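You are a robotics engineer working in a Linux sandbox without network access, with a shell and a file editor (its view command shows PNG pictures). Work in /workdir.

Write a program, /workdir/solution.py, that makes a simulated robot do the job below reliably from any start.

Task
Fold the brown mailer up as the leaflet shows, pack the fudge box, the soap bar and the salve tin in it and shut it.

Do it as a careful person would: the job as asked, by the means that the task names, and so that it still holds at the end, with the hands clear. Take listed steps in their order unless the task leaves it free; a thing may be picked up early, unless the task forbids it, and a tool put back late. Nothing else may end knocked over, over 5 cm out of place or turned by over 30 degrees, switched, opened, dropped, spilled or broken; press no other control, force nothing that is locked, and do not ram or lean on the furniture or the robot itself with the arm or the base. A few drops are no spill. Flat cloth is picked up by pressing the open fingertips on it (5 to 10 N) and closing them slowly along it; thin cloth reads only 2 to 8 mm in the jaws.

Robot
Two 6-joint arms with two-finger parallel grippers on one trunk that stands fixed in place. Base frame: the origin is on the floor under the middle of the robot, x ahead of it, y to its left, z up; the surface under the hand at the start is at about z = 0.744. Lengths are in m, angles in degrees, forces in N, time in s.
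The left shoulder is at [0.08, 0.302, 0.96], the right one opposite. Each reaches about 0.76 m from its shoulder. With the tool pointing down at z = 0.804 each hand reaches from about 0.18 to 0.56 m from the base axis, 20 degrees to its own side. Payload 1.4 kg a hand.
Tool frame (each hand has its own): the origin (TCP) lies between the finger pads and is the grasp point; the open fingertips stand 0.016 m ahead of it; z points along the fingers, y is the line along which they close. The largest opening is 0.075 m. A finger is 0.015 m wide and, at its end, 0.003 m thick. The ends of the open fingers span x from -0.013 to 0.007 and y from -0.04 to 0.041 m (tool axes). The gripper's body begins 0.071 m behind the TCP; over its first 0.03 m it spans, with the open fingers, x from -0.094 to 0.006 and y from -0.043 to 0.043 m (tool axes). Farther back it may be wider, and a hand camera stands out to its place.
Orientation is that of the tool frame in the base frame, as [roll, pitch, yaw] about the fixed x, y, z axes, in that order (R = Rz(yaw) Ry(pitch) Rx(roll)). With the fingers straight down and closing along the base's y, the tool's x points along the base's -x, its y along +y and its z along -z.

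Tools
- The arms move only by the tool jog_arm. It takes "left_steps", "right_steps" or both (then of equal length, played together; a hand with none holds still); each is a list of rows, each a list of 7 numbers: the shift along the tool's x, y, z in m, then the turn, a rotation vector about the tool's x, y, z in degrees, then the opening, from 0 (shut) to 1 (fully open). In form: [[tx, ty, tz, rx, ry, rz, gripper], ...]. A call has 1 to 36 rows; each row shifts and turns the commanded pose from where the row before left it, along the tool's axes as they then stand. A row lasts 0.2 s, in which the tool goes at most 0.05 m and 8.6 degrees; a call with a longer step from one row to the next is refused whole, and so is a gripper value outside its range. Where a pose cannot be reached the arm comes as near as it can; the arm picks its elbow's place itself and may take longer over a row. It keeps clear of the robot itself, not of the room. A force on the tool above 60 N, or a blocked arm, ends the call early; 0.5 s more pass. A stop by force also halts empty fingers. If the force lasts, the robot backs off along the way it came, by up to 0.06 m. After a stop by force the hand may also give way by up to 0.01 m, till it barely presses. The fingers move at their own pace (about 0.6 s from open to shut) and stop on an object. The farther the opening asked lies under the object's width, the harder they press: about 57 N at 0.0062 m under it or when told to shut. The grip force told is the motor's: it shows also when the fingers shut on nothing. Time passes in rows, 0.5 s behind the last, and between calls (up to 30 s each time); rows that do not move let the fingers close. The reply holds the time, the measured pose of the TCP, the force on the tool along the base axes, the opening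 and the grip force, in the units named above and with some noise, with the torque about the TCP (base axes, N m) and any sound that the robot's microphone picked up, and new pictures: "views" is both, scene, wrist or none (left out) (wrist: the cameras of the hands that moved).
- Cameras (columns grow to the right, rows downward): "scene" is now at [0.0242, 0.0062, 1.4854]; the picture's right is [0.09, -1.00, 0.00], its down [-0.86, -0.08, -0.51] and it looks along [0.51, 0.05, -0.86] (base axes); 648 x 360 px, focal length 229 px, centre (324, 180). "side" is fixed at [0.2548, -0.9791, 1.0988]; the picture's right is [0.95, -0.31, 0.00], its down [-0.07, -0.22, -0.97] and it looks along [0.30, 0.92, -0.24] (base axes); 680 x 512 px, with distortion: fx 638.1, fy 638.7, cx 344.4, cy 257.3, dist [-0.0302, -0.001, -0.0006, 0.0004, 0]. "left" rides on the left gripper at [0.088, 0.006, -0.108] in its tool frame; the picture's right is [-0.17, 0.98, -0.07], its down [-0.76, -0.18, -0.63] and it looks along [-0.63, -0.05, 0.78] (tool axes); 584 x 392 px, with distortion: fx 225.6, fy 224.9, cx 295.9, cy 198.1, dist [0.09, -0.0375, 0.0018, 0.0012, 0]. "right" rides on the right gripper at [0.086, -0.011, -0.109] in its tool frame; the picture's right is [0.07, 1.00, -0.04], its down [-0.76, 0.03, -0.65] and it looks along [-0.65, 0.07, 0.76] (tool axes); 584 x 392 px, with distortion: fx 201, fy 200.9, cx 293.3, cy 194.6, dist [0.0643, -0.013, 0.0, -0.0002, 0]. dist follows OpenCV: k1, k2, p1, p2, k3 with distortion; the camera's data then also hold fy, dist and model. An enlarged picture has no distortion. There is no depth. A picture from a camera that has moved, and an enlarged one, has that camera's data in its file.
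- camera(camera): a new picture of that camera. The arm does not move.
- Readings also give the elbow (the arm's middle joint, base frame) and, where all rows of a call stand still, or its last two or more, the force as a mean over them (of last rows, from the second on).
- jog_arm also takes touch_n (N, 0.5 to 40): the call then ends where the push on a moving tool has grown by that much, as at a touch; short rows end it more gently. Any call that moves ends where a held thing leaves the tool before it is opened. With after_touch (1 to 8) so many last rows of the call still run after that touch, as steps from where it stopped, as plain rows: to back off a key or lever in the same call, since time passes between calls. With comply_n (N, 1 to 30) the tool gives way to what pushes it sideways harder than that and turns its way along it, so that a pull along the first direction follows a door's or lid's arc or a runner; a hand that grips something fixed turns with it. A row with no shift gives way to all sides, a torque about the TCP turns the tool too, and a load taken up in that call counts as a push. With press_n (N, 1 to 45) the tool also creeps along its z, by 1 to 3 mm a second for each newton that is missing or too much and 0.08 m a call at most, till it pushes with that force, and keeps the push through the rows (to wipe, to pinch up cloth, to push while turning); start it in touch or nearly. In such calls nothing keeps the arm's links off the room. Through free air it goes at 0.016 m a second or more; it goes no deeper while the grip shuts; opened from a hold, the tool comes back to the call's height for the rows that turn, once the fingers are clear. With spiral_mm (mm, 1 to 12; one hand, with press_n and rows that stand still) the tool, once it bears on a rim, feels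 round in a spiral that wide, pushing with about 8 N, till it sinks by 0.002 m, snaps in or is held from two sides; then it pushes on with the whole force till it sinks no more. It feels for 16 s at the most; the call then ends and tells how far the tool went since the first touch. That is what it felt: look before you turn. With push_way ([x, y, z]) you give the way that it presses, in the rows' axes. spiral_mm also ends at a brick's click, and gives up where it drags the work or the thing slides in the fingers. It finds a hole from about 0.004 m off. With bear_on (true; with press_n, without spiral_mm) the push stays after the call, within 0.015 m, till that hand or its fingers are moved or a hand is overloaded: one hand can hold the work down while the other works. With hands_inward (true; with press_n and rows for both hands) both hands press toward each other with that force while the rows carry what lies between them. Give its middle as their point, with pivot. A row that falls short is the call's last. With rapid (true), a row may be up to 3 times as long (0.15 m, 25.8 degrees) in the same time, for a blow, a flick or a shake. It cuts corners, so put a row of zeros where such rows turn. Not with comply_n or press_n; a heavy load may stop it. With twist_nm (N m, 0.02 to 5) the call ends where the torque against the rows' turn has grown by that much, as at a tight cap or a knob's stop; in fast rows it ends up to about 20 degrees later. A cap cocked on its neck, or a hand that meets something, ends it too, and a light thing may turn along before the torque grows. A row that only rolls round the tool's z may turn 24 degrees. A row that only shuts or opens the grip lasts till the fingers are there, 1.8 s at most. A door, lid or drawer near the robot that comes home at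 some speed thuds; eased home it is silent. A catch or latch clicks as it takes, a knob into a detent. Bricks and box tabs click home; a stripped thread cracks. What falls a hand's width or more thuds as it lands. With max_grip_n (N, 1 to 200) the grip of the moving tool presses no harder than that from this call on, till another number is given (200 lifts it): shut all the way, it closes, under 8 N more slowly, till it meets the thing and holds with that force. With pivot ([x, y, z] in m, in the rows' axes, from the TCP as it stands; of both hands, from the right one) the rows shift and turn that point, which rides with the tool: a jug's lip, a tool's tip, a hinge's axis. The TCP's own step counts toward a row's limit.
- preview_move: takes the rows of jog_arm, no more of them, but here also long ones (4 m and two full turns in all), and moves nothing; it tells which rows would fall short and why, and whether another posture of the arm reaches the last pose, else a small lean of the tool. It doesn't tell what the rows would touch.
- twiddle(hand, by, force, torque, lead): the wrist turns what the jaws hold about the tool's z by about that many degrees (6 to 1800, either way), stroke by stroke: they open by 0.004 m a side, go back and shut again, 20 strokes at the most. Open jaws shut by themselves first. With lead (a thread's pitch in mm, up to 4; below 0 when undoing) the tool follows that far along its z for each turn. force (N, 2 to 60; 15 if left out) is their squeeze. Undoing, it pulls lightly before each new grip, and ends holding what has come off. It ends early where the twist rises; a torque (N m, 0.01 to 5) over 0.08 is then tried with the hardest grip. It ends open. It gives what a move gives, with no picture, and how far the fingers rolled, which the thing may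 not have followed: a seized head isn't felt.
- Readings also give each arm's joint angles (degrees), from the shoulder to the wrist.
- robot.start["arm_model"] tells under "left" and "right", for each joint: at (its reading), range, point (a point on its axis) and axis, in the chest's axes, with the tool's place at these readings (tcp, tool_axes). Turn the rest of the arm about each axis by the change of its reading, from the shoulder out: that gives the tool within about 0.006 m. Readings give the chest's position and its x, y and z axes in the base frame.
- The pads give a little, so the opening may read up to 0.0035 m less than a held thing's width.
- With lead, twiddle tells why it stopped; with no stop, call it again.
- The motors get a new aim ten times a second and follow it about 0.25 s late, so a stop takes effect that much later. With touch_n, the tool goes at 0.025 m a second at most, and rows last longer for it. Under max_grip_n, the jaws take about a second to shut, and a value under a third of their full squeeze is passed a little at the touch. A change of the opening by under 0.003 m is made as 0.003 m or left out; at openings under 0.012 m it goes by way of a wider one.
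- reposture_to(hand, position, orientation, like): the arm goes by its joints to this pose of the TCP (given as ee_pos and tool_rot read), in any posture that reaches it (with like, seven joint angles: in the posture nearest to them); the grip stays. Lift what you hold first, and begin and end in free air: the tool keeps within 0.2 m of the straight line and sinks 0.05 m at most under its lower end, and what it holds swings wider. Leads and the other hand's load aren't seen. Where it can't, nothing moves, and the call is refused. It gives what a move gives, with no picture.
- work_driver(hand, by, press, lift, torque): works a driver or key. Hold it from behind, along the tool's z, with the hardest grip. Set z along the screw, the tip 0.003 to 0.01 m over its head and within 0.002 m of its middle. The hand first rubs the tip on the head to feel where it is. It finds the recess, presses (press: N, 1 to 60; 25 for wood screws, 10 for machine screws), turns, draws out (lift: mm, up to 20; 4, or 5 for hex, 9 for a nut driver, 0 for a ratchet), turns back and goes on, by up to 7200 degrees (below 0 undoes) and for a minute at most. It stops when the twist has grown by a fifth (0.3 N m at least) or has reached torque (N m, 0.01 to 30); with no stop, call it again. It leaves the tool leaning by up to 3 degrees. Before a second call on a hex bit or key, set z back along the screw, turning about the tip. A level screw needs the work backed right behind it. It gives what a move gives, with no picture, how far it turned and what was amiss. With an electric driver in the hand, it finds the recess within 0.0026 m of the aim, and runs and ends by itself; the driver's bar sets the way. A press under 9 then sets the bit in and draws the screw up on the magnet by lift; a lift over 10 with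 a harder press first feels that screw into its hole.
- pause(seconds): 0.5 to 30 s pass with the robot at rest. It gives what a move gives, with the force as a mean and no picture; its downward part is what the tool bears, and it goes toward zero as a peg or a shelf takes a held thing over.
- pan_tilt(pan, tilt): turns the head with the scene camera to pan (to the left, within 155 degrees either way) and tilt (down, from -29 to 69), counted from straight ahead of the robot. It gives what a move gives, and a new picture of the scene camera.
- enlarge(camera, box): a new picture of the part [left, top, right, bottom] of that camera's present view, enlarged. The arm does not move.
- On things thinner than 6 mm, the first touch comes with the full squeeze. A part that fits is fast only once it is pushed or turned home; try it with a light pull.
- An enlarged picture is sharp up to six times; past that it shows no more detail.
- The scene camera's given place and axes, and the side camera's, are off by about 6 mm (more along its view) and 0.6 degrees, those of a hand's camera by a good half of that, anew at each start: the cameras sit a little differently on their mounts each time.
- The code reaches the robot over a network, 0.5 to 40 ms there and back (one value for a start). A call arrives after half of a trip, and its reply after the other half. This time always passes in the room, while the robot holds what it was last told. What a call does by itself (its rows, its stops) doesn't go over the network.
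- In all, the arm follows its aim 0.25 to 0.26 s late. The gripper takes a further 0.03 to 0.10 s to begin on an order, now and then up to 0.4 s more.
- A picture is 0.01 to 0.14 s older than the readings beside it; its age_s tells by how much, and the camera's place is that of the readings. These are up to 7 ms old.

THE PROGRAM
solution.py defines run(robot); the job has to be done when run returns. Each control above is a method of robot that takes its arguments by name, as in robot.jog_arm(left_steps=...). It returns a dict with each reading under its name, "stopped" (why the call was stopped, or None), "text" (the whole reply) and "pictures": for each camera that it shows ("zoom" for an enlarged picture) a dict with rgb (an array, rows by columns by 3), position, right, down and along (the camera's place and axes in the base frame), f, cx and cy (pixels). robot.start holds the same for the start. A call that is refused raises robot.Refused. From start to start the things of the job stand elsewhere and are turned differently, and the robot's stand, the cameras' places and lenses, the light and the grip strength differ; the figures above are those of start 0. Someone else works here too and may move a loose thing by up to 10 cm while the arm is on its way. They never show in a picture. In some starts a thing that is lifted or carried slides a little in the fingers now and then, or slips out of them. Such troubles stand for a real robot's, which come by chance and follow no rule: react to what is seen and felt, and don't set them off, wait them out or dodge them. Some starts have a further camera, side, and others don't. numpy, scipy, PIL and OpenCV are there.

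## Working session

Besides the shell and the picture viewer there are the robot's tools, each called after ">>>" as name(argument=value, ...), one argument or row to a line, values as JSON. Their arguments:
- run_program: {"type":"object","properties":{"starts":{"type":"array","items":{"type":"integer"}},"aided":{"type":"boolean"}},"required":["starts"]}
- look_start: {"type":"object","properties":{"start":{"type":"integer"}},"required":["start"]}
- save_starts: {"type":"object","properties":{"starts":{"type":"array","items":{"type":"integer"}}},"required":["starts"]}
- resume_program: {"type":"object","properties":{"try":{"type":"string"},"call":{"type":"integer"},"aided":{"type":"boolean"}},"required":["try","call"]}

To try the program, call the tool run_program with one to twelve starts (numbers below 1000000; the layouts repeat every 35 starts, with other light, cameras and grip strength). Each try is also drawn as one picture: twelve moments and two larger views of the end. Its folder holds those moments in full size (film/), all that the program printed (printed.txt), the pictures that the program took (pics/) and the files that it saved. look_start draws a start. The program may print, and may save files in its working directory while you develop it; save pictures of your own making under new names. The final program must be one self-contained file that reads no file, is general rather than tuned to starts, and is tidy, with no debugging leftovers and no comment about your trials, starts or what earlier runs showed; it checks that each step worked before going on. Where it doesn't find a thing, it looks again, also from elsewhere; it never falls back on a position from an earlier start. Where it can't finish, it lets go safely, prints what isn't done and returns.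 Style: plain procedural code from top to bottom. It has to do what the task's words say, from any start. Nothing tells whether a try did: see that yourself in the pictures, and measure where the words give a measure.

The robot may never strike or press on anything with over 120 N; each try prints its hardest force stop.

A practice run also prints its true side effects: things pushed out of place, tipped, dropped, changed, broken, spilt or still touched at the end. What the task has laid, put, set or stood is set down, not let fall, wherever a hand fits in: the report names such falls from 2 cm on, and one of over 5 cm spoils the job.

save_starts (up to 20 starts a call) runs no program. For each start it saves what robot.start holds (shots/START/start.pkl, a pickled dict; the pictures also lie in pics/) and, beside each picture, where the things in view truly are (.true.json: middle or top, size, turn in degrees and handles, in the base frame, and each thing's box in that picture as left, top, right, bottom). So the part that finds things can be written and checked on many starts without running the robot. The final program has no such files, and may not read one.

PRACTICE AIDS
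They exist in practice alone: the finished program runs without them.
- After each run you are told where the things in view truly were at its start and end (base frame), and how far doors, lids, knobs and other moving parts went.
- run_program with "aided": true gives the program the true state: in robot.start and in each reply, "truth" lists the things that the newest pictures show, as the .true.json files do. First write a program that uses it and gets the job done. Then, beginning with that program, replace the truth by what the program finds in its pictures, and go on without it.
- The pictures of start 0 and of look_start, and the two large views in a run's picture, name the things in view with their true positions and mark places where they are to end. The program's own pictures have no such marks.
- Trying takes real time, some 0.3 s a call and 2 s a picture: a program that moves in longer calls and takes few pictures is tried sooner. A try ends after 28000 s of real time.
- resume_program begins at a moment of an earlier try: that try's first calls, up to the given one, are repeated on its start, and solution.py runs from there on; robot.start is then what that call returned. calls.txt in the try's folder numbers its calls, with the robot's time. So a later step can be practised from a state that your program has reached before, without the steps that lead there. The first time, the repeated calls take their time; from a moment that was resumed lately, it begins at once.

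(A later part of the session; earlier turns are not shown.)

```bash
cd /workdir && ls && wc -l src/*.py dev/hook.py && cat solution.py && cat src/a_base.py
```

```text
dev
pics
runs
shots
solution.py
src
start0
  302 src/a_base.py
  294 src/b_model.py
  145 src/c_items.py
  271 src/d_lay.py
  256 src/e_walls.py
   83 src/f_sides.py
   91 src/h_lid.py
  130 dev/hook.py
 1572 total
exec(open('/workdir/dev/hook.py').read())
def run(robot):
    load(robot); hand='right'; goal=B()
    wall = panel_poses(np.eye(4), state['folds'])['front wall']
    grips = [wall @ tool_at(mm(-SIDE[hand] * 25, -103, 1.5), axes(Y, x=s * X)) for s in (-1, 1)]
    places = [between(state['mailer'], goal, u) for u in np.linspace(0, 1, 10)]
    grip = max(grips, key=lambda T: min(leeway(hand, place @ T) for place in places))
    back = grip @ pose(mm(0, 0, -50))
    def rep(): cheat(); where(hand); scene_picture(); close_up(on(0,0,60),0.3)
    travel({hand: places[0] @ back}, floor=90, gap=30); rep()
    move({hand: [stop(places[0] @ grip), stop(places[0] @ grip, 0)]}, speed=0.1, max_grip_n=15); rep()
    move({hand: [stop(place @ grip) for place in places]}, speed=0.1, spin=30, wait=0.2); state['mailer']=goal; rep()
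    move({hand: [stop(goal @ grip, 30), stop(goal @ back)]}, speed=0.1, max_grip_n=200); rep()
    stand_by(hand); rep()
"""Fold the brown mailer, pack the fudge box, the soap bar and the salve tin in it, and shut it.

Poses are 4 x 4 matrices in metres. Places on the mailer are given in millimetres in its own frame: the origin
lies on the table under the middle of its floor, y points to the lid and z up.
"""
import re

import cv2
import numpy as np
from scipy.optimize import least_squares
from scipy.spatial.transform import Rotation

X, Y, Z = np.eye(3)
HANDS = ('left', 'right')
SIDE = {'left': 1.0, 'right': -1.0}
OTHER = {'left': 'right', 'right': 'left'}
state = {}


# ---------------------------------------------------------------- geometry

def mm(*values):
    return np.array(values, float) / 1000


def unit(v):
    v = np.asarray(v, float)
    return v / np.linalg.norm(v, axis=-1, keepdims=True)


def sin(degrees):
    return np.sin(np.radians(degrees))


def cos(degrees):
    return np.cos(np.radians(degrees))


def wrap(degrees):
    return (degrees + 180) % 360 - 180


def heading(v):
    return np.degrees(np.arctan2(v[1], v[0]))


def turn(axis, degrees):
    return cv2.Rodrigues(unit(axis) * np.radians(degrees))[0]


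def pose(place=(0, 0, 0), axes=np.eye(3)):
    T = np.eye(4)
    T[:3, :3], T[:3, 3] = axes, place
    return T


def nudge(v):
    """The pose made of a shift and a rotation vector."""
    return pose(v[:3], cv2.Rodrigues(np.array(v[3:], float))[0])


def inverse(T):
    return pose(-T[:3, :3].T @ T[:3, 3], T[:3, :3].T)


def carry(T, points):
    return np.asarray(points, float) @ T[:3, :3].T + T[:3, 3]


def about(point, axis, degrees):
    R = turn(axis, degrees)
    return pose(point - R @ point, R)


def axes(z, x=None, y=None):
    """Axes with the given z, and x or y as near as may be to the given one."""
    z = unit(z)
    x = np.cross(y, z) if x is None else np.asarray(x, float)
    x = unit(x - z * (z @ x))
    return np.c_[x, np.cross(z, x), z]


def offset(A, B):
    """The shift and the rotation vector that lead from pose A to pose B."""
    return B[:3, 3] - A[:3, 3], Rotation.from_matrix(B[:3, :3] @ A[:3, :3].T).as_rotvec()


def between(A, B, share):
    shift, spin = offset(A, B)
    return pose(A[:3, 3] + share * shift, cv2.Rodrigues(share * spin)[0] @ A[:3, :3])


def require(condition, trouble):
    if not condition:
        raise RuntimeError(trouble)


# ---------------------------------------------------------------- the arms

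LOWEST = np.array([-148, -88, 20, -88, 2, -118.0])
HIGHEST = np.array([173, 118, 175, 88, 178, 118.0])
STIFFNESS = np.array([80, 80, 80, 10, 10, 10.0])    # of the joints' servos, N m / rad
FLEX = 0.08                                         # what the links give, as a share of what the servos give
STICTION = np.array([0.2, 0.4, 0.3, 0.27, 0.23, 0.24])
TIP = mm(-3, 0, 16)
HAND_CORNERS = mm(*[(x, s * y, z) for s in (-1, 1) for x, y, z in (
    (-10, 40, 16), (4, 40, 16), (-100, 45, -46), (-94, 48, -87), (6, 48, -57), (108, 25, -115), (80, 25, -92))])


def links(hand, q):
    """The frames of the six joints and of the tool."""
    s = SIDE[hand]
    T, frames = np.eye(4), []
    for place, axis, angle in (((0.06, 0.3 * s, 0.96), Z, -s * q[0]), ((0.02, 0, 0), Y, q[1]),
                               ((0, 0, 0.264), Y, q[2] - 90), ((0.245, 0, 0.06), Y, q[3] - 90),
                               ((0, 0, -0.074), X, s * (q[4] - 90)), ((0, 0, 0), Z, s * q[5]),
                               ((-0.044, 0, -0.1663), Y, 180)):
        T = T @ pose(place, turn(axis, angle))
        frames.append(T)
    return frames


def joint_angles(hand, T):
    """The joint angles of an ideal arm for a tool pose; a pose that is too far gives a straight elbow."""
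    s = SIDE[hand]
    x, z = T[:3, 0], T[:3, 2]
    wrist = T[:3, 3] - 0.1663 * z - 0.044 * x - (0.06, 0.3 * s, 0.96)
    out = unit(wrist * (1, 1, 0))
    across = np.cross(Z, out)
    link = unit(z - across * (across @ z))
    end = wrist - 0.074 * link - 0.02 * out
    upper, fore = 0.264, np.hypot(0.245, 0.06)
    bend = np.arccos(np.clip((end @ end - upper ** 2 - fore ** 2) / (2 * upper * fore), -1, 1))
    shoulder = np.arctan2(end @ out, end[2]) - np.arctan2(fore * np.sin(bend), upper + fore * np.cos(bend))
    elbow = bend + np.arctan2(0.06, 0.245)
    pitch = np.arctan2(link @ out, link[2]) - shoulder - elbow
    unrolled = np.cross(across, link)
    roll = -s * np.arctan2(np.cross(unrolled, x) @ z, unrolled @ x)
    return wrap(np.degrees([-s * np.arctan2(out[1], out[0]), shoulder, elbow, pitch,
                            np.pi / 2 + s * np.arcsin(across @ z), roll]))


def torques(hand, frames, point, force):
    """The joint torques that a force at a point on the hand makes."""
    s = SIDE[hand]
    spindles = [F[:3, :3] @ a for F, a in zip(frames, (-s * Z, Y, Y, Y, s * X, s * Z))]
    levers = [point - F[:3, 3] for F in frames[:6]]
    return (np.cross(levers, force) * spindles).sum(1)


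def sag(hand, q):
    frames = links(hand, q)
    return FLEX * np.degrees(torques(hand, frames, carry(frames[5], mm(0, 0, -25)), -14 * Z) / STIFFNESS)


def true_pose(hand, q, arm):
    """Where the tool is when the joints read q, given the arm's calibration."""
    return arm['base'] @ links(hand, q + arm['zeros'] + sag(hand, q))[-1]


def true_angles(hand, T):
    return joint_angles(hand, inverse(state[hand]['base']) @ T)


def leeway(hand, T):
    """The room that a tool pose leaves: degrees to the nearest joint limit, or mm to the robot's own stand."""
    q = true_angles(hand, T) - state[hand]['zeros']
    frames = links(hand, q)
    balls = np.r_[carry(frames[-1], mm((0, 0, 0), (88, 0, -108), (-44, 0, -75), (-44, 0, -166))), [frames[3][:3, 3]]]
    clear = 1000 * np.linalg.norm(np.maximum(balls[:, ::2] - (0.145, 0.92), 0), axis=1) - (35, 38, 62, 55, 35)
    return min((q - LOWEST).min(), (HIGHEST - q).min(), clear.min())


def read_pose(hand):
    reply = state['reply']
    return pose(reply[hand + '_ee_pos'], Rotation.from_euler('xyz', reply[hand + '_tool_rot'], True).as_matrix())


def tool_pose(hand):
    return true_pose(hand, joint_angles(hand, read_pose(hand)), state[hand])


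def opening(hand):
    return state['reply'][hand + '_opening']


def tool_at(point, R, part=TIP):
    """The tool pose with axes R that puts a part of the hand on a point."""
    return pose(point - R @ part, R)


# ---------------------------------------------------------------- moving

def call(name, **arguments):
    reply = getattr(state['robot'], name)(**arguments)
    if 'left_ee_pos' in reply:
        state['reply'] = reply
        state['clicks'] += sum(line.count('click') for line in reply['text'].splitlines() if line.startswith('heard'))
    return reply


def stop(T, gap=None, force=(0, 0, 0), part=TIP):
    """A point of a path: the tool pose, the opening in mm, and the force that a part of the hand exerts there."""
    return {'pose': T, 'gap': gap, 'force': np.array(force, float), 'part': part}


def next_row(hand, aim):
    """The jog row to an aim. It leads the soft joints by what their friction and the wanted force take."""
    arm = state[hand]
    q = true_angles(hand, aim['pose'])
    arm['lead'] = np.clip(arm['lead'] + 2 * (q - true_angles(hand, arm['aim']['pose'])), -STICTION, STICTION)
    frames = links(hand, q)
    load = torques(hand, frames, carry(frames[-1], aim['part']), aim['force'])
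    q = q - arm['zeros'] - sag(hand, q) + arm['lead'] + (1 + FLEX) * np.degrees(load / STIFFNESS)
    order = links(hand, np.clip(q, LOWEST + 0.5, HIGHEST - 0.5))[-1]
    shift, spin = offset(np.eye(4), inverse(arm['order']) @ order)
    arm['order'], arm['aim'] = order, aim
    return [float(v) for v in (*shift, *np.degrees(spin), np.clip(aim['gap'] / 75, 0, 1))]


def settle(hand):
    """Order an arm to stay where it is, so that the pose from which its next rows count is known."""
    for _ in range(4):
        reply = state['reply']
        state[hand].update(order=read_pose(hand), aim=stop(tool_pose(hand), 1000 * opening(hand)), lead=np.zeros(6))
        try:
            call('reposture_to', hand=hand, position=reply[hand + '_ee_pos'], orientation=reply[hand + '_tool_rot'],
                 like=reply[hand + '_joint angles'])
            return
        except state['robot'].Refused:
            away = [*read_pose(hand)[:3, :3].T @ mm(10, 10 * SIDE[hand], 10), 0, 0, 0, np.clip(opening(hand) / 0.075, 0, 1)]
            call('jog_arm', **{hand + '_steps': [[float(v) for v in away]]})


def move(paths, speed=0.2, spin=40, wait=0, **options):
    """Take one or both hands through their stops, in step. Returns False if the robot ended the move early."""
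    aims = {hand: [state[hand]['aim']] for hand in paths}
    for hand, (aim,) in aims.items():
        if not aim['force'].any():
            state[hand]['lead'] += 2 * (true_angles(hand, aim['pose']) - true_angles(hand, tool_pose(hand)))
    for i in range(max(len(path) for path in paths.values())):
        legs = {hand: (aims[hand][-1], path[min(i, len(path) - 1)]) for hand, path in paths.items()}
        seconds = 0.2
        for a, b in legs.values():
            far, wide = np.linalg.norm(offset(a['pose'], b['pose']), axis=1)
            seconds = max(seconds, far / speed, np.degrees(wide) / spin, np.linalg.norm(b['force'] - a['force']) / 30)
        count = int(np.ceil(seconds / 0.2 - 0.05))
        for hand, (a, b) in legs.items():
            gap = a['gap'] if b['gap'] is None else b['gap']
            for u in np.arange(1, count + 1) / count:
                aims[hand].append(stop(between(a['pose'], b['pose'], u), a['gap'] + u * (gap - a['gap']),
                                       a['force'] + u * (b['force'] - a['force']),
                                       a['part'] if a['force'].any() and not b['force'].any() else b['part']))
    aims = {hand: path[1:] + path[-1:] * round(wait / 0.2) for hand, path in aims.items()}
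    while len(aims[next(iter(aims))]):
        rows = {hand + '_steps': [next_row(hand, aim) for aim in path[:36]] for hand, path in aims.items()}
        steps = np.concatenate(list(rows.values()))
        rapid = np.linalg.norm(steps[:, :3], axis=1).max() > 0.049 or np.linalg.norm(steps[:, 3:6], axis=1).max() > 8.5
        reply = call('jog_arm', **rows, **options, **({'rapid': True} if rapid else {}))
        done = 36
        for hand in paths:
            if reply['stopped'] or hand + ' hand out of reach' in reply['text']:
                settle(hand)
        require(all(float(far) < 0.03 for far in re.findall(r'short by ([\d.]+) m', reply['text'])), 'an arm fell short')
        if reply['stopped']:
            flap_gave = re.search(r'row (\d+).*held thing left', reply['stopped'])
            require(flap_gave, 'an arm was stopped on its way')
            if state['carrying']:
                return False
            done = int(flap_gave.group(1))
        aims = {hand: path[done:] or path[-1:] * bool(reply['stopped']) for hand, path in aims.items()}
    return True


def set_gap(hand, gap, **options):
    """Open or shut a hand where it is, and wait till the fingers are there."""
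    move({hand: [dict(state[hand]['aim'], gap=value) for value in (None, gap, gap)]}, **options)


def swing(hand, T, floor, gap=None, start=None):
    """Stops along the joints' direct way to a pose, raised where the hand would come below a height."""
    start = state[hand]['aim']['pose'] if start is None else start
    a, b = true_angles(hand, start), true_angles(hand, T)
    path = []
    for u in np.linspace(0, 1, 2 + int(np.abs(b - a).max() / 14))[1:-1]:
        P = state[hand]['base'] @ links(hand, a + u * (b - a))[-1]
        path.append(stop(pose(Z * max(0, floor - carry(P, HAND_CORNERS)[:, 2].min())) @ P, gap))
    return path + [stop(T, gap)]


def park():
    """Both arms swing out of the scene camera's view."""
    move({hand: swing(hand, state[hand]['base'] @ links(hand, [-65, 5, 85, 75, 90, 0])[-1], 0.9, 75)
          for hand in HANDS}, speed=0.5, spin=100)


def take_over(robot):
    state.clear()
    state.update(robot=robot, reply=robot.start, carrying=False, clicks=0, goods={})
    for hand in HANDS:
        state[hand] = {'base': np.eye(4), 'zeros': np.zeros(6), 'mount': np.eye(4)}
        settle(hand)
```

```bash
cd /workdir && cat src/b_model.py && cat dev/hook.py
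```

```text
# ---------------------------------------------------------------- the mailer

CARD = 0.003
ACROSS = {'left': -1.0, 'right': 1.0}
ALONG = {'front': -1.0, 'back': 1.0}


def cut_panels():
    """The die-cut: for each panel its parent, a point of its crease, the way it points and its outline."""
    def both(half):
        return half + [(-x, y) for x, y in half[::-1]]

    panels = {
        'floor': (None, (0, 0), Y, both([(98.3, -59), (98.3, 59)])),
        'front wall': ('floor', (0, -59), -Y, both([(95.3, -123.6), (95.3, -59)])),
        'back wall': ('floor', (0, 59), Y, both([(95.3, 59), (95.3, 124)])),
        'lid': ('back wall', (0, 124), Y, both([(87.3, 124), (87.3, 238.6)])),
        'tuck': ('lid', (0, 238.6), Y, both([(82.5, 238.6), (82.5, 277.6), (79.6, 286.4), (72.2, 293.8), (63.4, 296.7)])),
    }
    for side, s in ACROSS.items():
        ear = [(95.3, 62.3), (146, 62.3), (150, 66.3), (150, 106), (125, 119.5), (95.3, 121.7)]
        for name, parent, crease, outline in (
                ('front ear', 'front wall', 95.3, [(x, -y) for x, y in ear[::-1]]),
                ('back ear', 'back wall', 95.3, ear),
                ('outer wall', 'floor', 98.3, [(98.3, -60.3), (163.3, -60.3), (163.3, 60.3), (98.3, 60.3)]),
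                ('wall top', side + ' outer wall', 163.3, [(163.3, -56), (170.2, -56), (170.2, 56), (163.3, 56)]),
                ('inner wall', side + ' wall top', 170.2, [(170.2, -55.7), (233, -53), (233, 53), (170.2, 55.7)]),
                ('front tab', side + ' inner wall', 233, [(233, -41.5), (236, -41.5), (236, -20.5), (233, -20.5)]),
                ('back tab', side + ' inner wall', 233, [(233, 20.5), (236, 20.5), (236, 41.5), (233, 41.5)]),
                ('wing', 'lid', 87.3, [(87.3, 126.5), (95, 128), (105, 132), (115, 139), (125, 149), (135, 162),
                                       (143, 175), (143, 211.5), (87.3, 231.3)])):
            panels[side + ' ' + name] = (parent, (s * crease, 0), s * X, [(s * x, y) for x, y in outline][::int(s)])
    return {name: {'parent': parent, 'crease': mm(*crease, 1.5), 'axis': np.cross(way, Z),
                   'outline': mm(*[(x, y, 1.5) for x, y in outline])}
            for name, (parent, crease, way, outline) in panels.items()}


PANELS = cut_panels()


def within(name, points, margin=0.0):
    """Which points of the flat blank's plane lie in a panel."""
    corners = PANELS[name]['outline']
    outward = unit(np.cross(np.roll(corners, -1, 0) - corners, Z))
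    return (points @ outward.T - (corners * outward).sum(1) < margin).all(-1)


def cut_edges():
    """Points along the cut edges of the flat blank, their outward directions and their panels."""
    points, outward, owners = [], [], []
    for name, panel in PANELS.items():
        for a, b in zip(panel['outline'], np.roll(panel['outline'], -1, 0)):
            count = int(np.linalg.norm(b - a) / 0.005)
            points += [a + (b - a) * (i + 0.5) / count for i in range(count)]
            outward += [unit(np.cross(b - a, Z))] * count
            owners += [name] * count
    points, outward, owners = np.array(points), np.array(outward), np.array(owners)
    crease = np.any([within(name, points + 0.001 * outward) for name in PANELS], 0)
    notch = np.linalg.norm(points - mm(0, -123.6, 1.5), axis=1) < 0.012
    return points[~crease & ~notch], outward[~crease & ~notch], owners[~crease & ~notch]


EDGE_POINTS, EDGE_OUTWARD, EDGE_OWNERS = cut_edges()


def panel_poses(place, folds):
    """For each panel, the pose that carries it from the flat blank to where it is now."""
    poses = {None: place}
    for name, panel in PANELS.items():
        poses[name] = poses[panel['parent']]
        if folds.get(name):
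            poses[name] = poses[name] @ about(panel['crease'], panel['axis'], folds[name])
    return poses


# ---------------------------------------------------------------- seeing

def camera_pose(picture):
    return pose(picture['position'], axes(picture['along'], x=picture['right']))


def pixels(picture, camera, points):
    seen = carry(inverse(camera), points)
    x, y = seen[..., 0] / np.maximum(seen[..., 2], 0.001), seen[..., 1] / np.maximum(seen[..., 2], 0.001)
    if picture.get('dist') is not None:
        k1, k2, p1, p2, k3 = picture['dist']
        x, y = np.clip(x, -5, 5), np.clip(y, -5, 5)
        r = np.minimum(x * x + y * y, 3)
        x, y = x * k + 2 * p1 * x * y + p2 * (r + 2 * x * x), y * k + p1 * (r + 2 * y * y) + 2 * p2 * x * y
    return np.stack([picture['f'] * x + picture['cx'], picture.get('fy', picture['f']) * y + picture['cy']], -1)


def balanced(rgb):
    """A picture with so much of its colour cast taken off that its bluest part, the table, is plainly blue."""
    small = cv2.resize(rgb, (80, 50), interpolation=cv2.INTER_AREA).reshape(-1, 3) + 4.0
    small = small[small[:, 2] >= np.percentile(small[:, 2], 20)]
    bluest = np.percentile(np.log(small[:, 0] / small[:, 2]), 8)
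    return (rgb * np.exp((bluest - np.clip(bluest, -0.55, -0.36)) * np.array([-0.4, 0, 0.6]))).astype(np.float32)


def colours_at(picture, places):
    if 'balanced' not in picture:
        picture['balanced'] = balanced(picture['rgb'])
    return cv2.remap(picture['balanced'], places.astype(np.float32), None, cv2.INTER_LINEAR)


def warmth(rgb):
    """Above 0 on the brown card, below 0 on the blue table."""
    return (rgb[..., 0] - rgb[..., 2]) / (rgb[..., 0] + rgb[..., 2] + 10)


def table_grid(cell):
    x, y = np.meshgrid(np.arange(0, 1.1, cell), np.arange(-0.9, 0.9, cell), indexing='ij')
    return np.stack([x, y, np.full(x.shape, state['table'])], -1)


def scene_picture():
    state['scene'] = call('camera', camera='scene')['pictures']['scene']
    return state['scene'], camera_pose(state['scene']) @ state['head']


def close_up(point, radius):
    """An enlarged scene picture of the ball round a point, and its camera's true pose."""
    scene = state['scene']
    camera = camera_pose(scene) @ state['head']
    size = np.array(scene['rgb'].shape[1::-1])
    half = size * np.clip(scene['f'] * radius / carry(inverse(camera), point)[2] / size[1], 1 / 12, 1 / 2)
    middle = np.clip(pixels(scene, camera, point), half, size - half)
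    box = [int(round(v)) for v in (*(middle - half), *(middle + half))]
    picture = call('enlarge', camera='scene', box=box)['pictures']['zoom']
    return picture, camera @ inverse(camera_pose(scene)) @ camera_pose(picture)


def spot_blank(picture, camera):
    """The flat blank's rough pose, by sliding its shape over a view from above; None if it isn't there."""
    grid = table_grid(0.005)
    view = np.clip(warmth(colours_at(picture, pixels(picture, camera, grid))), -0.15, 0.2)
    x, y = np.meshgrid(np.arange(-56, 57) * 0.005, np.arange(-56, 57) * 0.005, indexing='ij')
    flat = np.stack([x, y + 0.06, 0 * x], -1)
    shape = np.any([within(name, flat, 0.001) for name in PANELS], 0).astype(np.float32)
    rim = shape - 0.7 * cv2.erode(shape, np.ones((11, 11)))
    ring = cv2.dilate(shape, np.ones((11, 11))) - shape
    best, found = 0.15, None
    for yaw in range(0, 360, 3):
        stencil = cv2.warpAffine(rim / rim.sum() - ring / ring.sum(), cv2.getRotationMatrix2D((56, 56), yaw, 1), x.shape)
        score = cv2.filter2D(view, -1, stencil, borderType=cv2.BORDER_CONSTANT)
        if score.max() > best:
            best = score.max()
            found = pose(grid[np.unravel_index(score.argmax(), score.shape)], turn(Z, yaw)) @ pose(mm(0, -60, 0))
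    return found


def blank_outline(picture, camera, place, reach):
    """Points of the flat blank's outline, the way across it in the picture, and where card meets table there."""
    free = ~np.any([within(name, EDGE_POINTS + 0.008 * EDGE_OUTWARD) for name in PANELS], 0)
    points, outward = EDGE_POINTS[free], EDGE_OUTWARD[free]
    camera = inverse(place) @ camera
    points[:, 2] = np.where(((camera[:3, 3] - points) * outward).sum(1) > 0, 0, CARD)
    start = pixels(picture, camera, points)
    across = unit(pixels(picture, camera, points + 0.001 * np.cross(Z, outward)) - start + 1e-9) @ [[0, 1], [-1, 0]]
    steps = np.arange(-reach - 4, reach + 4.1, 0.5)
    rgb = colours_at(picture, start[:, None] + steps[:, None] * across[:, None])
    means = np.lib.stride_tricks.sliding_window_view(warmth(rgb), 8, 1).mean(2)
    inner, outer = means[:, :-8], means[:, 8:]
    score = np.where((inner > 0.05) & (outer < -0.05), inner - outer, 0)
    good = (score.max(1) > 0) & (unit(points - camera[:3, 3]) @ camera[:3, 2] > cos(54))
    first = score.argmax(1)
    ramp = np.take_along_axis(rgb[..., 0] - rgb[..., 2], first[:, None] + np.arange(16), 1)
    high, low = ramp[:, :3].mean(1, keepdims=True), ramp[:, -3:].mean(1, keepdims=True)
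    shift = steps[first + 3] - 0.25 + 0.5 * np.clip((ramp[:, 3:-3] - low) / np.maximum(high - low, 1), 0, 1).sum(1)
    return points[good], across[good], (start + shift[:, None] * across)[good]


def fit_outline(picture, poses, count, reaches):
    """Fit the numbers from which poses() makes the camera's and the flat blank's pose; None if they won't fit."""
    values = np.zeros(count)
    for reach in reaches:
        points, across, found = blank_outline(picture, *poses(values), reach)
        if len(points) < 50:
            return None

        def misses(v):
            camera, place = poses(v)
            return np.r_[((pixels(picture, camera, carry(place, points)) - found) * across).sum(1), 5 * v]

        fit = least_squares(misses, values, loss='soft_l1', f_scale=max(0.4, reach / 10), x_scale=0.02)
        values = fit.x
    return poses(values) if np.median(np.abs(fit.fun)) < 0.6 else None


def locate_blank():
    """Find the flat blank with the scene camera."""
    for _ in range(3):
        rough = spot_blank(*scene_picture())
        if rough is not None:
            picture, camera = close_up(carry(rough, mm(0, 60, 0)), 0.26)
            fit = fit_outline(picture, lambda v: (camera, rough @ nudge([v[0], v[1], 0, 0, 0, v[2]])), 3, (14, 6, 3))
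            if fit is not None:
                state['mailer'] = fit[1]
                return
    require(False, 'the flat mailer cannot be found')


def survey():
    """Find the blank, and from its known shape the table's height and how the scene camera truly sits."""
    state.update(table=0.744, head=np.eye(4), folds=dict.fromkeys(PANELS, 0.0))
    for pan in (0, 20, -20):
        state['scene'] = call('pan_tilt', pan=pan, tilt=60)['pictures']['scene']
        rough = spot_blank(state['scene'], camera_pose(state['scene']))
        if rough is None:
            continue
        picture, told = close_up(carry(rough, mm(0, 60, 0)), 0.26)
        fit = fit_outline(picture, lambda v: (told, rough @ nudge(v)), 6, (16, 8, 3, 3))
        if fit is not None:
            level = pose(fit[1][:3, 3], axes(Z, x=fit[1][:3, 0]))
            head = camera_pose(state['scene'])
            state.update(mailer=level, table=level[2, 3], head=inverse(head) @ level @ inverse(fit[1]) @ head)
            return
    require(False, 'the flat mailer cannot be found')


# ---------------------------------------------------------------- calibrating the arms on the flat blank

def viewpoints(hand, count):
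    """Tool poses that show the blank to the hand camera and differ as much as may be, in a short round."""
    random, poses = np.random.default_rng(0), []
    middle = carry(state['mailer'], mm(0, 60, 0))
    for _ in range(1500):
        pointing = (random.uniform(-0.5, 1.2), -SIDE[hand] * random.uniform(-0.5, 1.4), -1)
        spot = (random.uniform(0.3, 0.52), SIDE[hand] * random.uniform(-0.08, 0.24), 0)
        T = tool_at(spot, axes(pointing, x=(*random.normal(size=2), 0)))
        T[2, 3] += state['table'] + random.uniform(0.08, 0.14) - carry(T, HAND_CORNERS)[:, 2].min()
        lens, sight = carry(T, mm(90, 0, -110)), T[:3, :3] @ unit((-0.35, 0, 0.9))
        if min(lens[0], carry(T, mm(-44, 0, -160))[0]) > 0.24 and sight[2] < -0.55 and leeway(hand, T) > 8:
            poses.append((np.linalg.norm(lens + sight * (middle[2] - lens[2]) / sight[2] - middle), T))
    poses = [T for _, T in sorted(poses, key=lambda entry: entry[0])[:100]]
    angles = np.array([true_angles(hand, T) * (2, 2, 2, 1, 1, 0.6) for T in poses])
    apart = np.linalg.norm(angles[:, None] - angles, axis=2)
    chosen = [int(angles[:, 5].argmin())]
    while len(chosen) < count:
        chosen.append(int(apart[chosen].min(0).argmax()))
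    tour = [chosen.pop(0)]
    while chosen:
        tour.append(chosen.pop(apart[tour[-1], chosen].argmin()))
    return [poses[i] for i in tour]


def fit_arm(hand, sightings):
    """The errors of an arm's base, joint zeros and camera mount that explain where its camera was seen to be."""
    spread = np.array([0.012, 0.008, 0.008] + [0.012] * 3 + [0.1, 1, 1, 3, 2, 3] + [0.003, 0.003, 0.005] + [0.005] * 3)
    foot = pose((0.06, 0.3 * SIDE[hand], 0.96))

    def arm(v):
        v = v * spread
        return {'base': foot @ nudge(v[:6]) @ inverse(foot), 'zeros': v[6:12], 'mount': nudge(v[12:])}

    def misses(v):
        guess = arm(v)
        gaps = [offset(true_pose(hand, q, guess), camera @ inverse(mount @ guess['mount']))
                for q, mount, camera in sightings]
        return np.r_[(np.array(gaps) / [[0.0006], [0.0025]]).ravel(), v]

    fit = least_squares(misses, least_squares(misses, np.zeros(18), ftol=1e-3).x, loss='soft_l1', f_scale=2, ftol=1e-3)
    require(np.median(np.abs(fit.fun)) < 2.5, f'the {hand} arm cannot be calibrated')
    return arm(fit.x)


def hand_camera(hand):
    """The hand camera's picture in the last reply, and that camera's true pose."""
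    picture = state['reply']['pictures'][hand]
    return picture, tool_pose(hand) @ inverse(read_pose(hand)) @ camera_pose(picture) @ state[hand]['mount']


def calibrate(hand):
    """Look at the blank from many sides, and learn from that where the arm truly is."""
    for _ in range(3):
        place, sightings = state['mailer'], []
        for T in viewpoints(hand, 12):
            move({hand: swing(hand, T, state['table'] + 0.08)}, speed=0.4, spin=100, wait=0.4, views='wrist')
            picture = state['reply']['pictures'][hand]
            told = camera_pose(picture)
            fit = fit_outline(picture, lambda v: (told @ nudge(v), place), 6, (45, 30, 15, 6, 3, 3))
            if fit is not None:
                sightings.append((joint_angles(hand, read_pose(hand)), inverse(read_pose(hand)) @ told, fit[0]))
        park()
        locate_blank()
        if len(sightings) >= 7 and np.linalg.norm(offset(place, state['mailer'])[0]) < 0.002:
            state[hand].update(fit_arm(hand, sightings))
            state[hand]['aim'] = stop(true_pose(hand, joint_angles(hand, state[hand]['order']), state[hand]), 75)
            return
    require(False, f'the {hand} arm cannot be calibrated')
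# dev harness: exec'd by the dev solution.py
import glob,pickle,time,os,traceback
for _f in sorted(glob.glob('/workdir/src/*.py')): exec(compile(open(_f).read(),_f,'exec'))
np.set_printoptions(precision=4,suppress=True,linewidth=170,legacy='1.25')
DEV={'n':0,'truth':{},'t0':time.time()}
_call=call
def short(n): return n.replace('brown mailer ','').replace('brown mailer','floor').replace('lid wing','wing').replace('tuck flap','tuck')
def call(name,**kw):
    r=_call(name,**kw); DEV['n']+=1; DEV['last']=r
    DEV['truth'].update({short(t['name']):t for t in r.get('truth') or []})
    if name in('jog_arm','pause'):
        odd=[l for l in r['text'].split('\n') if not l.startswith(('t:','left_','right_','chest','head','left joints','right joints'))]
        if odd or r['stopped']: print(DEV['n'],'NOTE',str(odd)[:230],r['stopped'])
    return r
def true_folds(): return {k:v['now'] for k,v in DEV['truth'].items() if 'now' in v}
def abbr(d): return ' '.join(''.join(w[0] for w in k.split())+f'={v:.0f}' for k,v in d.items() if abs(v)>0.9)
def truth(tag=''):
    call('camera',camera='scene'); b=DEV['truth'].get('floor')
    print(DEV['n'],tag,f"t={state['reply']['t']:.0f}",(b['centre'],b['yaw'],b['tilt']) if b else '',abbr(true_folds()))
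def where(hand,tag=''):
    a=state[hand]['aim']; T=tool_pose(hand); Mi=inverse(state['mailer']); r=state['reply']
    p=carry(Mi@T,a['part'])*1000
    print(DEV['n'],tag,hand,'at',np.round(p,1),'err',np.round(p-carry(Mi@a['pose'],a['part'])*1000,1),'F',np.round(-Mi[:3,:3]@r.get(hand+'_mean force',r[hand+'_force']),1),'gap',round(opening(hand)*1000,1),'q',np.round(true_angles(hand,T)))
def side(point=(0,0,40),radius=0.16,cam='side'):
    pic=DEV['cams'].get(cam) if cam=='side' else state['scene']
    if pic is None: return
    P=carry(state['mailer'],mm(*point)); C=camera_pose(pic); size=np.array(pic['rgb'].shape[1::-1])
    half=size*np.clip(pic['f']*radius/carry(inverse(C),P)[2]/size[1],1/12,1/2); m=np.clip(pixels(pic,C,P),half,size-half)
    return call('enlarge',camera=cam,box=[int(round(v)) for v in (*(m-half),*(m+half))])
def save(tag):
    pickle.dump(({k:v for k,v in state.items() if k!='robot'},DEV),open(f"S_{tag}.pkl",'wb')); print('SAVED',tag,'at call',DEV['n'],f"t={state['reply']['t']:.0f} real={time.time()-DEV['t0']:.0f}")
def load(robot):
    """find the saved state that this resume starts from"""
    s=robot.start
    for f in sorted(glob.glob('/workdir/runs/*/S_*.pkl'),reverse=True):
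        a,b=pickle.load(open(f,'rb')); r=a['reply']
        if abs(r['t']-s['t'])<0.3 and all(np.abs(np.array(r[h+'_ee_pos'])-s[h+'_ee_pos']).max()<0.001 for h in HANDS):
            state.clear(); state.update(carrying=False,clicks=0,goods={}); state.update(a,robot=robot); DEV.update(b,t0=time.time()); print('resumed',f); return
    raise SystemExit('no saved state for t=%s'%s['t'])
def begin(robot):
    DEV['cams']=robot.start['pictures']; take_over(robot)
def mark(tag):
    call('pause',seconds=0.5); save(tag)
_lb=locate_blank
def locate_blank():
    _lb(); M=state['mailer']; print(DEV['n'],'blank',np.round(M[:2,3]*1000),round(heading(M[:,0]),1),end=' | ')
_fa=fit_arm
def fit_arm(hand,s):
    a=_fa(hand,s); e=np.array([np.concatenate(offset(true_pose(hand,q,a),c@inverse(m@a['mount']))) for q,m,c in s]); print(hand,len(s),'rms',np.round(e.std(0)[:3]*1000,1)); return a
_mv=move
def move(paths,*a,**k):
    r=_mv(paths,*a,**k)
    if DEV.get('trace'):
        for h in paths:
            if DEV['trace'] in (1,h): where(h)
    return r
def eye(hand,part,radius=0.012):
    pic=DEV['cams'][hand]; mount=DEV.setdefault('mount'+hand,None)
    if mount is None:
        pic=call('camera',camera=hand)['pictures'][hand]; mount=DEV['mount'+hand]=inverse(read_pose(hand))@camera_pose(pic)
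    size=np.array(pic['rgb'].shape[1::-1]); half=size*np.clip(pic['f']*radius/carry(inverse(mount),part)[2]/size[1],1/16,1/2); m=np.clip(pixels(pic,mount,part),half,size-half)
    return call('enlarge',camera=hand,box=[int(round(v)) for v in (*(m-half),*(m+half))])
def true_place():
    """mailer pose from the true middles of the flat panels (truth frame)"""
    call('camera',camera='scene'); T=DEV['truth']; fo=true_folds(); P=panel_poses(np.eye(4),fo); seen=[short(t['name']) for t in DEV['last']['truth']]
    a=[];b=[]
    for n in seen:
        if n in PANELS:
            o=PANELS[n]['outline']; c=(o.min(0)+o.max(0))/2
            a.append(carry(P[n],c)); b.append(T[n]['centre'])
    a=np.array(a);b=np.array(b); A=a-a.mean(0);B=b-b.mean(0); yaw=np.degrees(np.arctan2((A[:,0]*B[:,1]-A[:,1]*B[:,0]).sum(),(A[:,:2]*B[:,:2]).sum()))
    R=turn(Z,yaw); return pose(b.mean(0)-R@a.mean(0),R)
def cheat():
    T=true_place()
    if 'world' not in DEV: DEV['world']=state['mailer']@inverse(T)
    M=DEV['world']@T; M[2,3]=state['table']; d=inverse(state['mailer'])@M; state['mailer']=M; state['folds']={**dict.fromkeys(PANELS,0.0),**true_folds()}
    print(DEV['n'],f"t={state['reply']['t']:.0f} cheat: moved",np.round(d[:2,3]*1000,1),round(heading(d[:,0]),1),abbr(state['folds']))
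def some(*keys):
    if 'side' in DEV['cams']: call('camera',camera='side')
    call('camera',camera='scene'); f=true_folds(); print('    ',' '.join(''.join(w[0] for w in k.split())+f'={v:.0f}' for k,v in f.items() if any(q in k for q in keys)))
def look(h): where(h); side((ACROSS[h]*90,0,80),0.14); some(h,'t wall','k wall','lid')
def look2(h): where(h); side((0,0,110),0.17); some('lid','tuck','wing','k wall')
def wrapf(name,after):
    f=globals()[name]
    def g(*a,**k):
        r=f(*a,**k); after(r,*a,**k); return r
    globals()[name]=g
def _item(it): return None if it is None else (it['name'],np.round(it['pose'][:2,3]*1000),round(heading(it['pose'][:,0])),np.round(it['size']*1000),round(it['doubt'],1))
def now(): return f"{DEV['n']} t={state['reply']['t']:.0f}"
wrapf('see_item',lambda r,*a,**k: print(now(),'see',a[0],_item(r)))
wrapf('pick_up',lambda r,*a,**k: print(now(),'pick',a[0],r and (r[0],round(opening(r[0])*1000,1))))
wrapf('set_down',lambda r,*a,**k: print(now(),'set',r,np.round(a[1][:2,3]*1000)))
wrapf('plan_push',lambda r,*a,**k: print(now(),'push',r and (r[0],np.round(state['expected'][:2,3]*1000),round(heading(state['expected'][:,0]),1))))
def observe(expected):
    import inspect
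    tag=inspect.stack()[1].function; prior=(state['mailer'].copy(),dict(state['folds'])); print(tag,end=' ')
    if 'side' in DEV['cams']: call('camera',camera='side')
    cheat(); seen=[short(t['name']) for t in DEV['last'].get('truth') or []]; state['scene']=DEV['last']['pictures']['scene']; pic,cam=close_up(on(0,30,60),0.22)
    pickle.dump(dict(tag=tag,pic=pic,cam=cam,prior=prior,expected=expected,mailer=state['mailer'],folds=state['folds'],seen=seen,
        state={k:v for k,v in state.items() if k not in('robot','inside','room')}),open(f"V_{DEV['n']:03d}_{tag}.pkl",'wb'))
def quiet():
    for n in ('look','look2','where','some'): globals()[n]=lambda *a,**k:None
def F(n): return state['folds'].get(n,0)
def s_cal(): park(); survey(); calibrate('left'); calibrate('right'); chart_table()
def s_clear(): clear_table()
def s_laid(): lay_square(); observe({})
def s_front(): fold_front_wall()
def s_back(): fold_back_wall()
def s_B(): shift_mailer('right',box_place()@pose(axes=turn(Z,20)))
def s_ears():
    for h in ('right','left'):
        hold_front(OTHER[h]); fold_ear(h,'front',142); fold_ear(h,'back',152); stand_by(h); observe({h+' front ear':84,h+' back ear':88})
        if h=='right': release(OTHER[h]); observe({})
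    right_back_wall('left'); stand_by('left'); observe({})
def sidew(h): raise_side(h); roll_side(h); latch_side(h); release(OTHER[h]); observe({h+' outer wall':90,h+' wall top':85,h+' inner wall':95})
def s_one(): sidew('left')
def s_box(): hold_front('left'); sidew('right')
def s_wings():
    for h in ('right','left'): hold_front(OTHER[h]); fold_wing(h); release(OTHER[h]); observe({h+' wing':94})
def s_bent(): hold_side('left'); bend_tuck('right'); stand_by('right'); observe({'tuck':63})
def s_shut(): tuck_in('right'); let_go(*HANDS); observe({'lid':90,'tuck':90})
STAGES='cal clear laid front back B ears one box wings bent shut'.split()
def flow(robot,a='cal',b='shut'):
    begin(robot) if a=='cal' else load(robot)
    try:
        for s in STAGES[STAGES.index(a):STAGES.index(b)+1]: globals()['s_'+s](); mark(s)
    except Exception as e: print('FAILED',s,repr(e),[f'{f.name}:{f.lineno}' for f in traceback.extract_tb(e.__traceback__)][1:])
def load2(robot,f):
    a,b=pickle.load(open('/workdir/runs/'+f+'.pkl','rb')); state.clear(); state.update(a,robot=robot); DEV.update(b,t0=time.time()); call('pause',seconds=0.5)
    for h in HANDS: settle(h)
```

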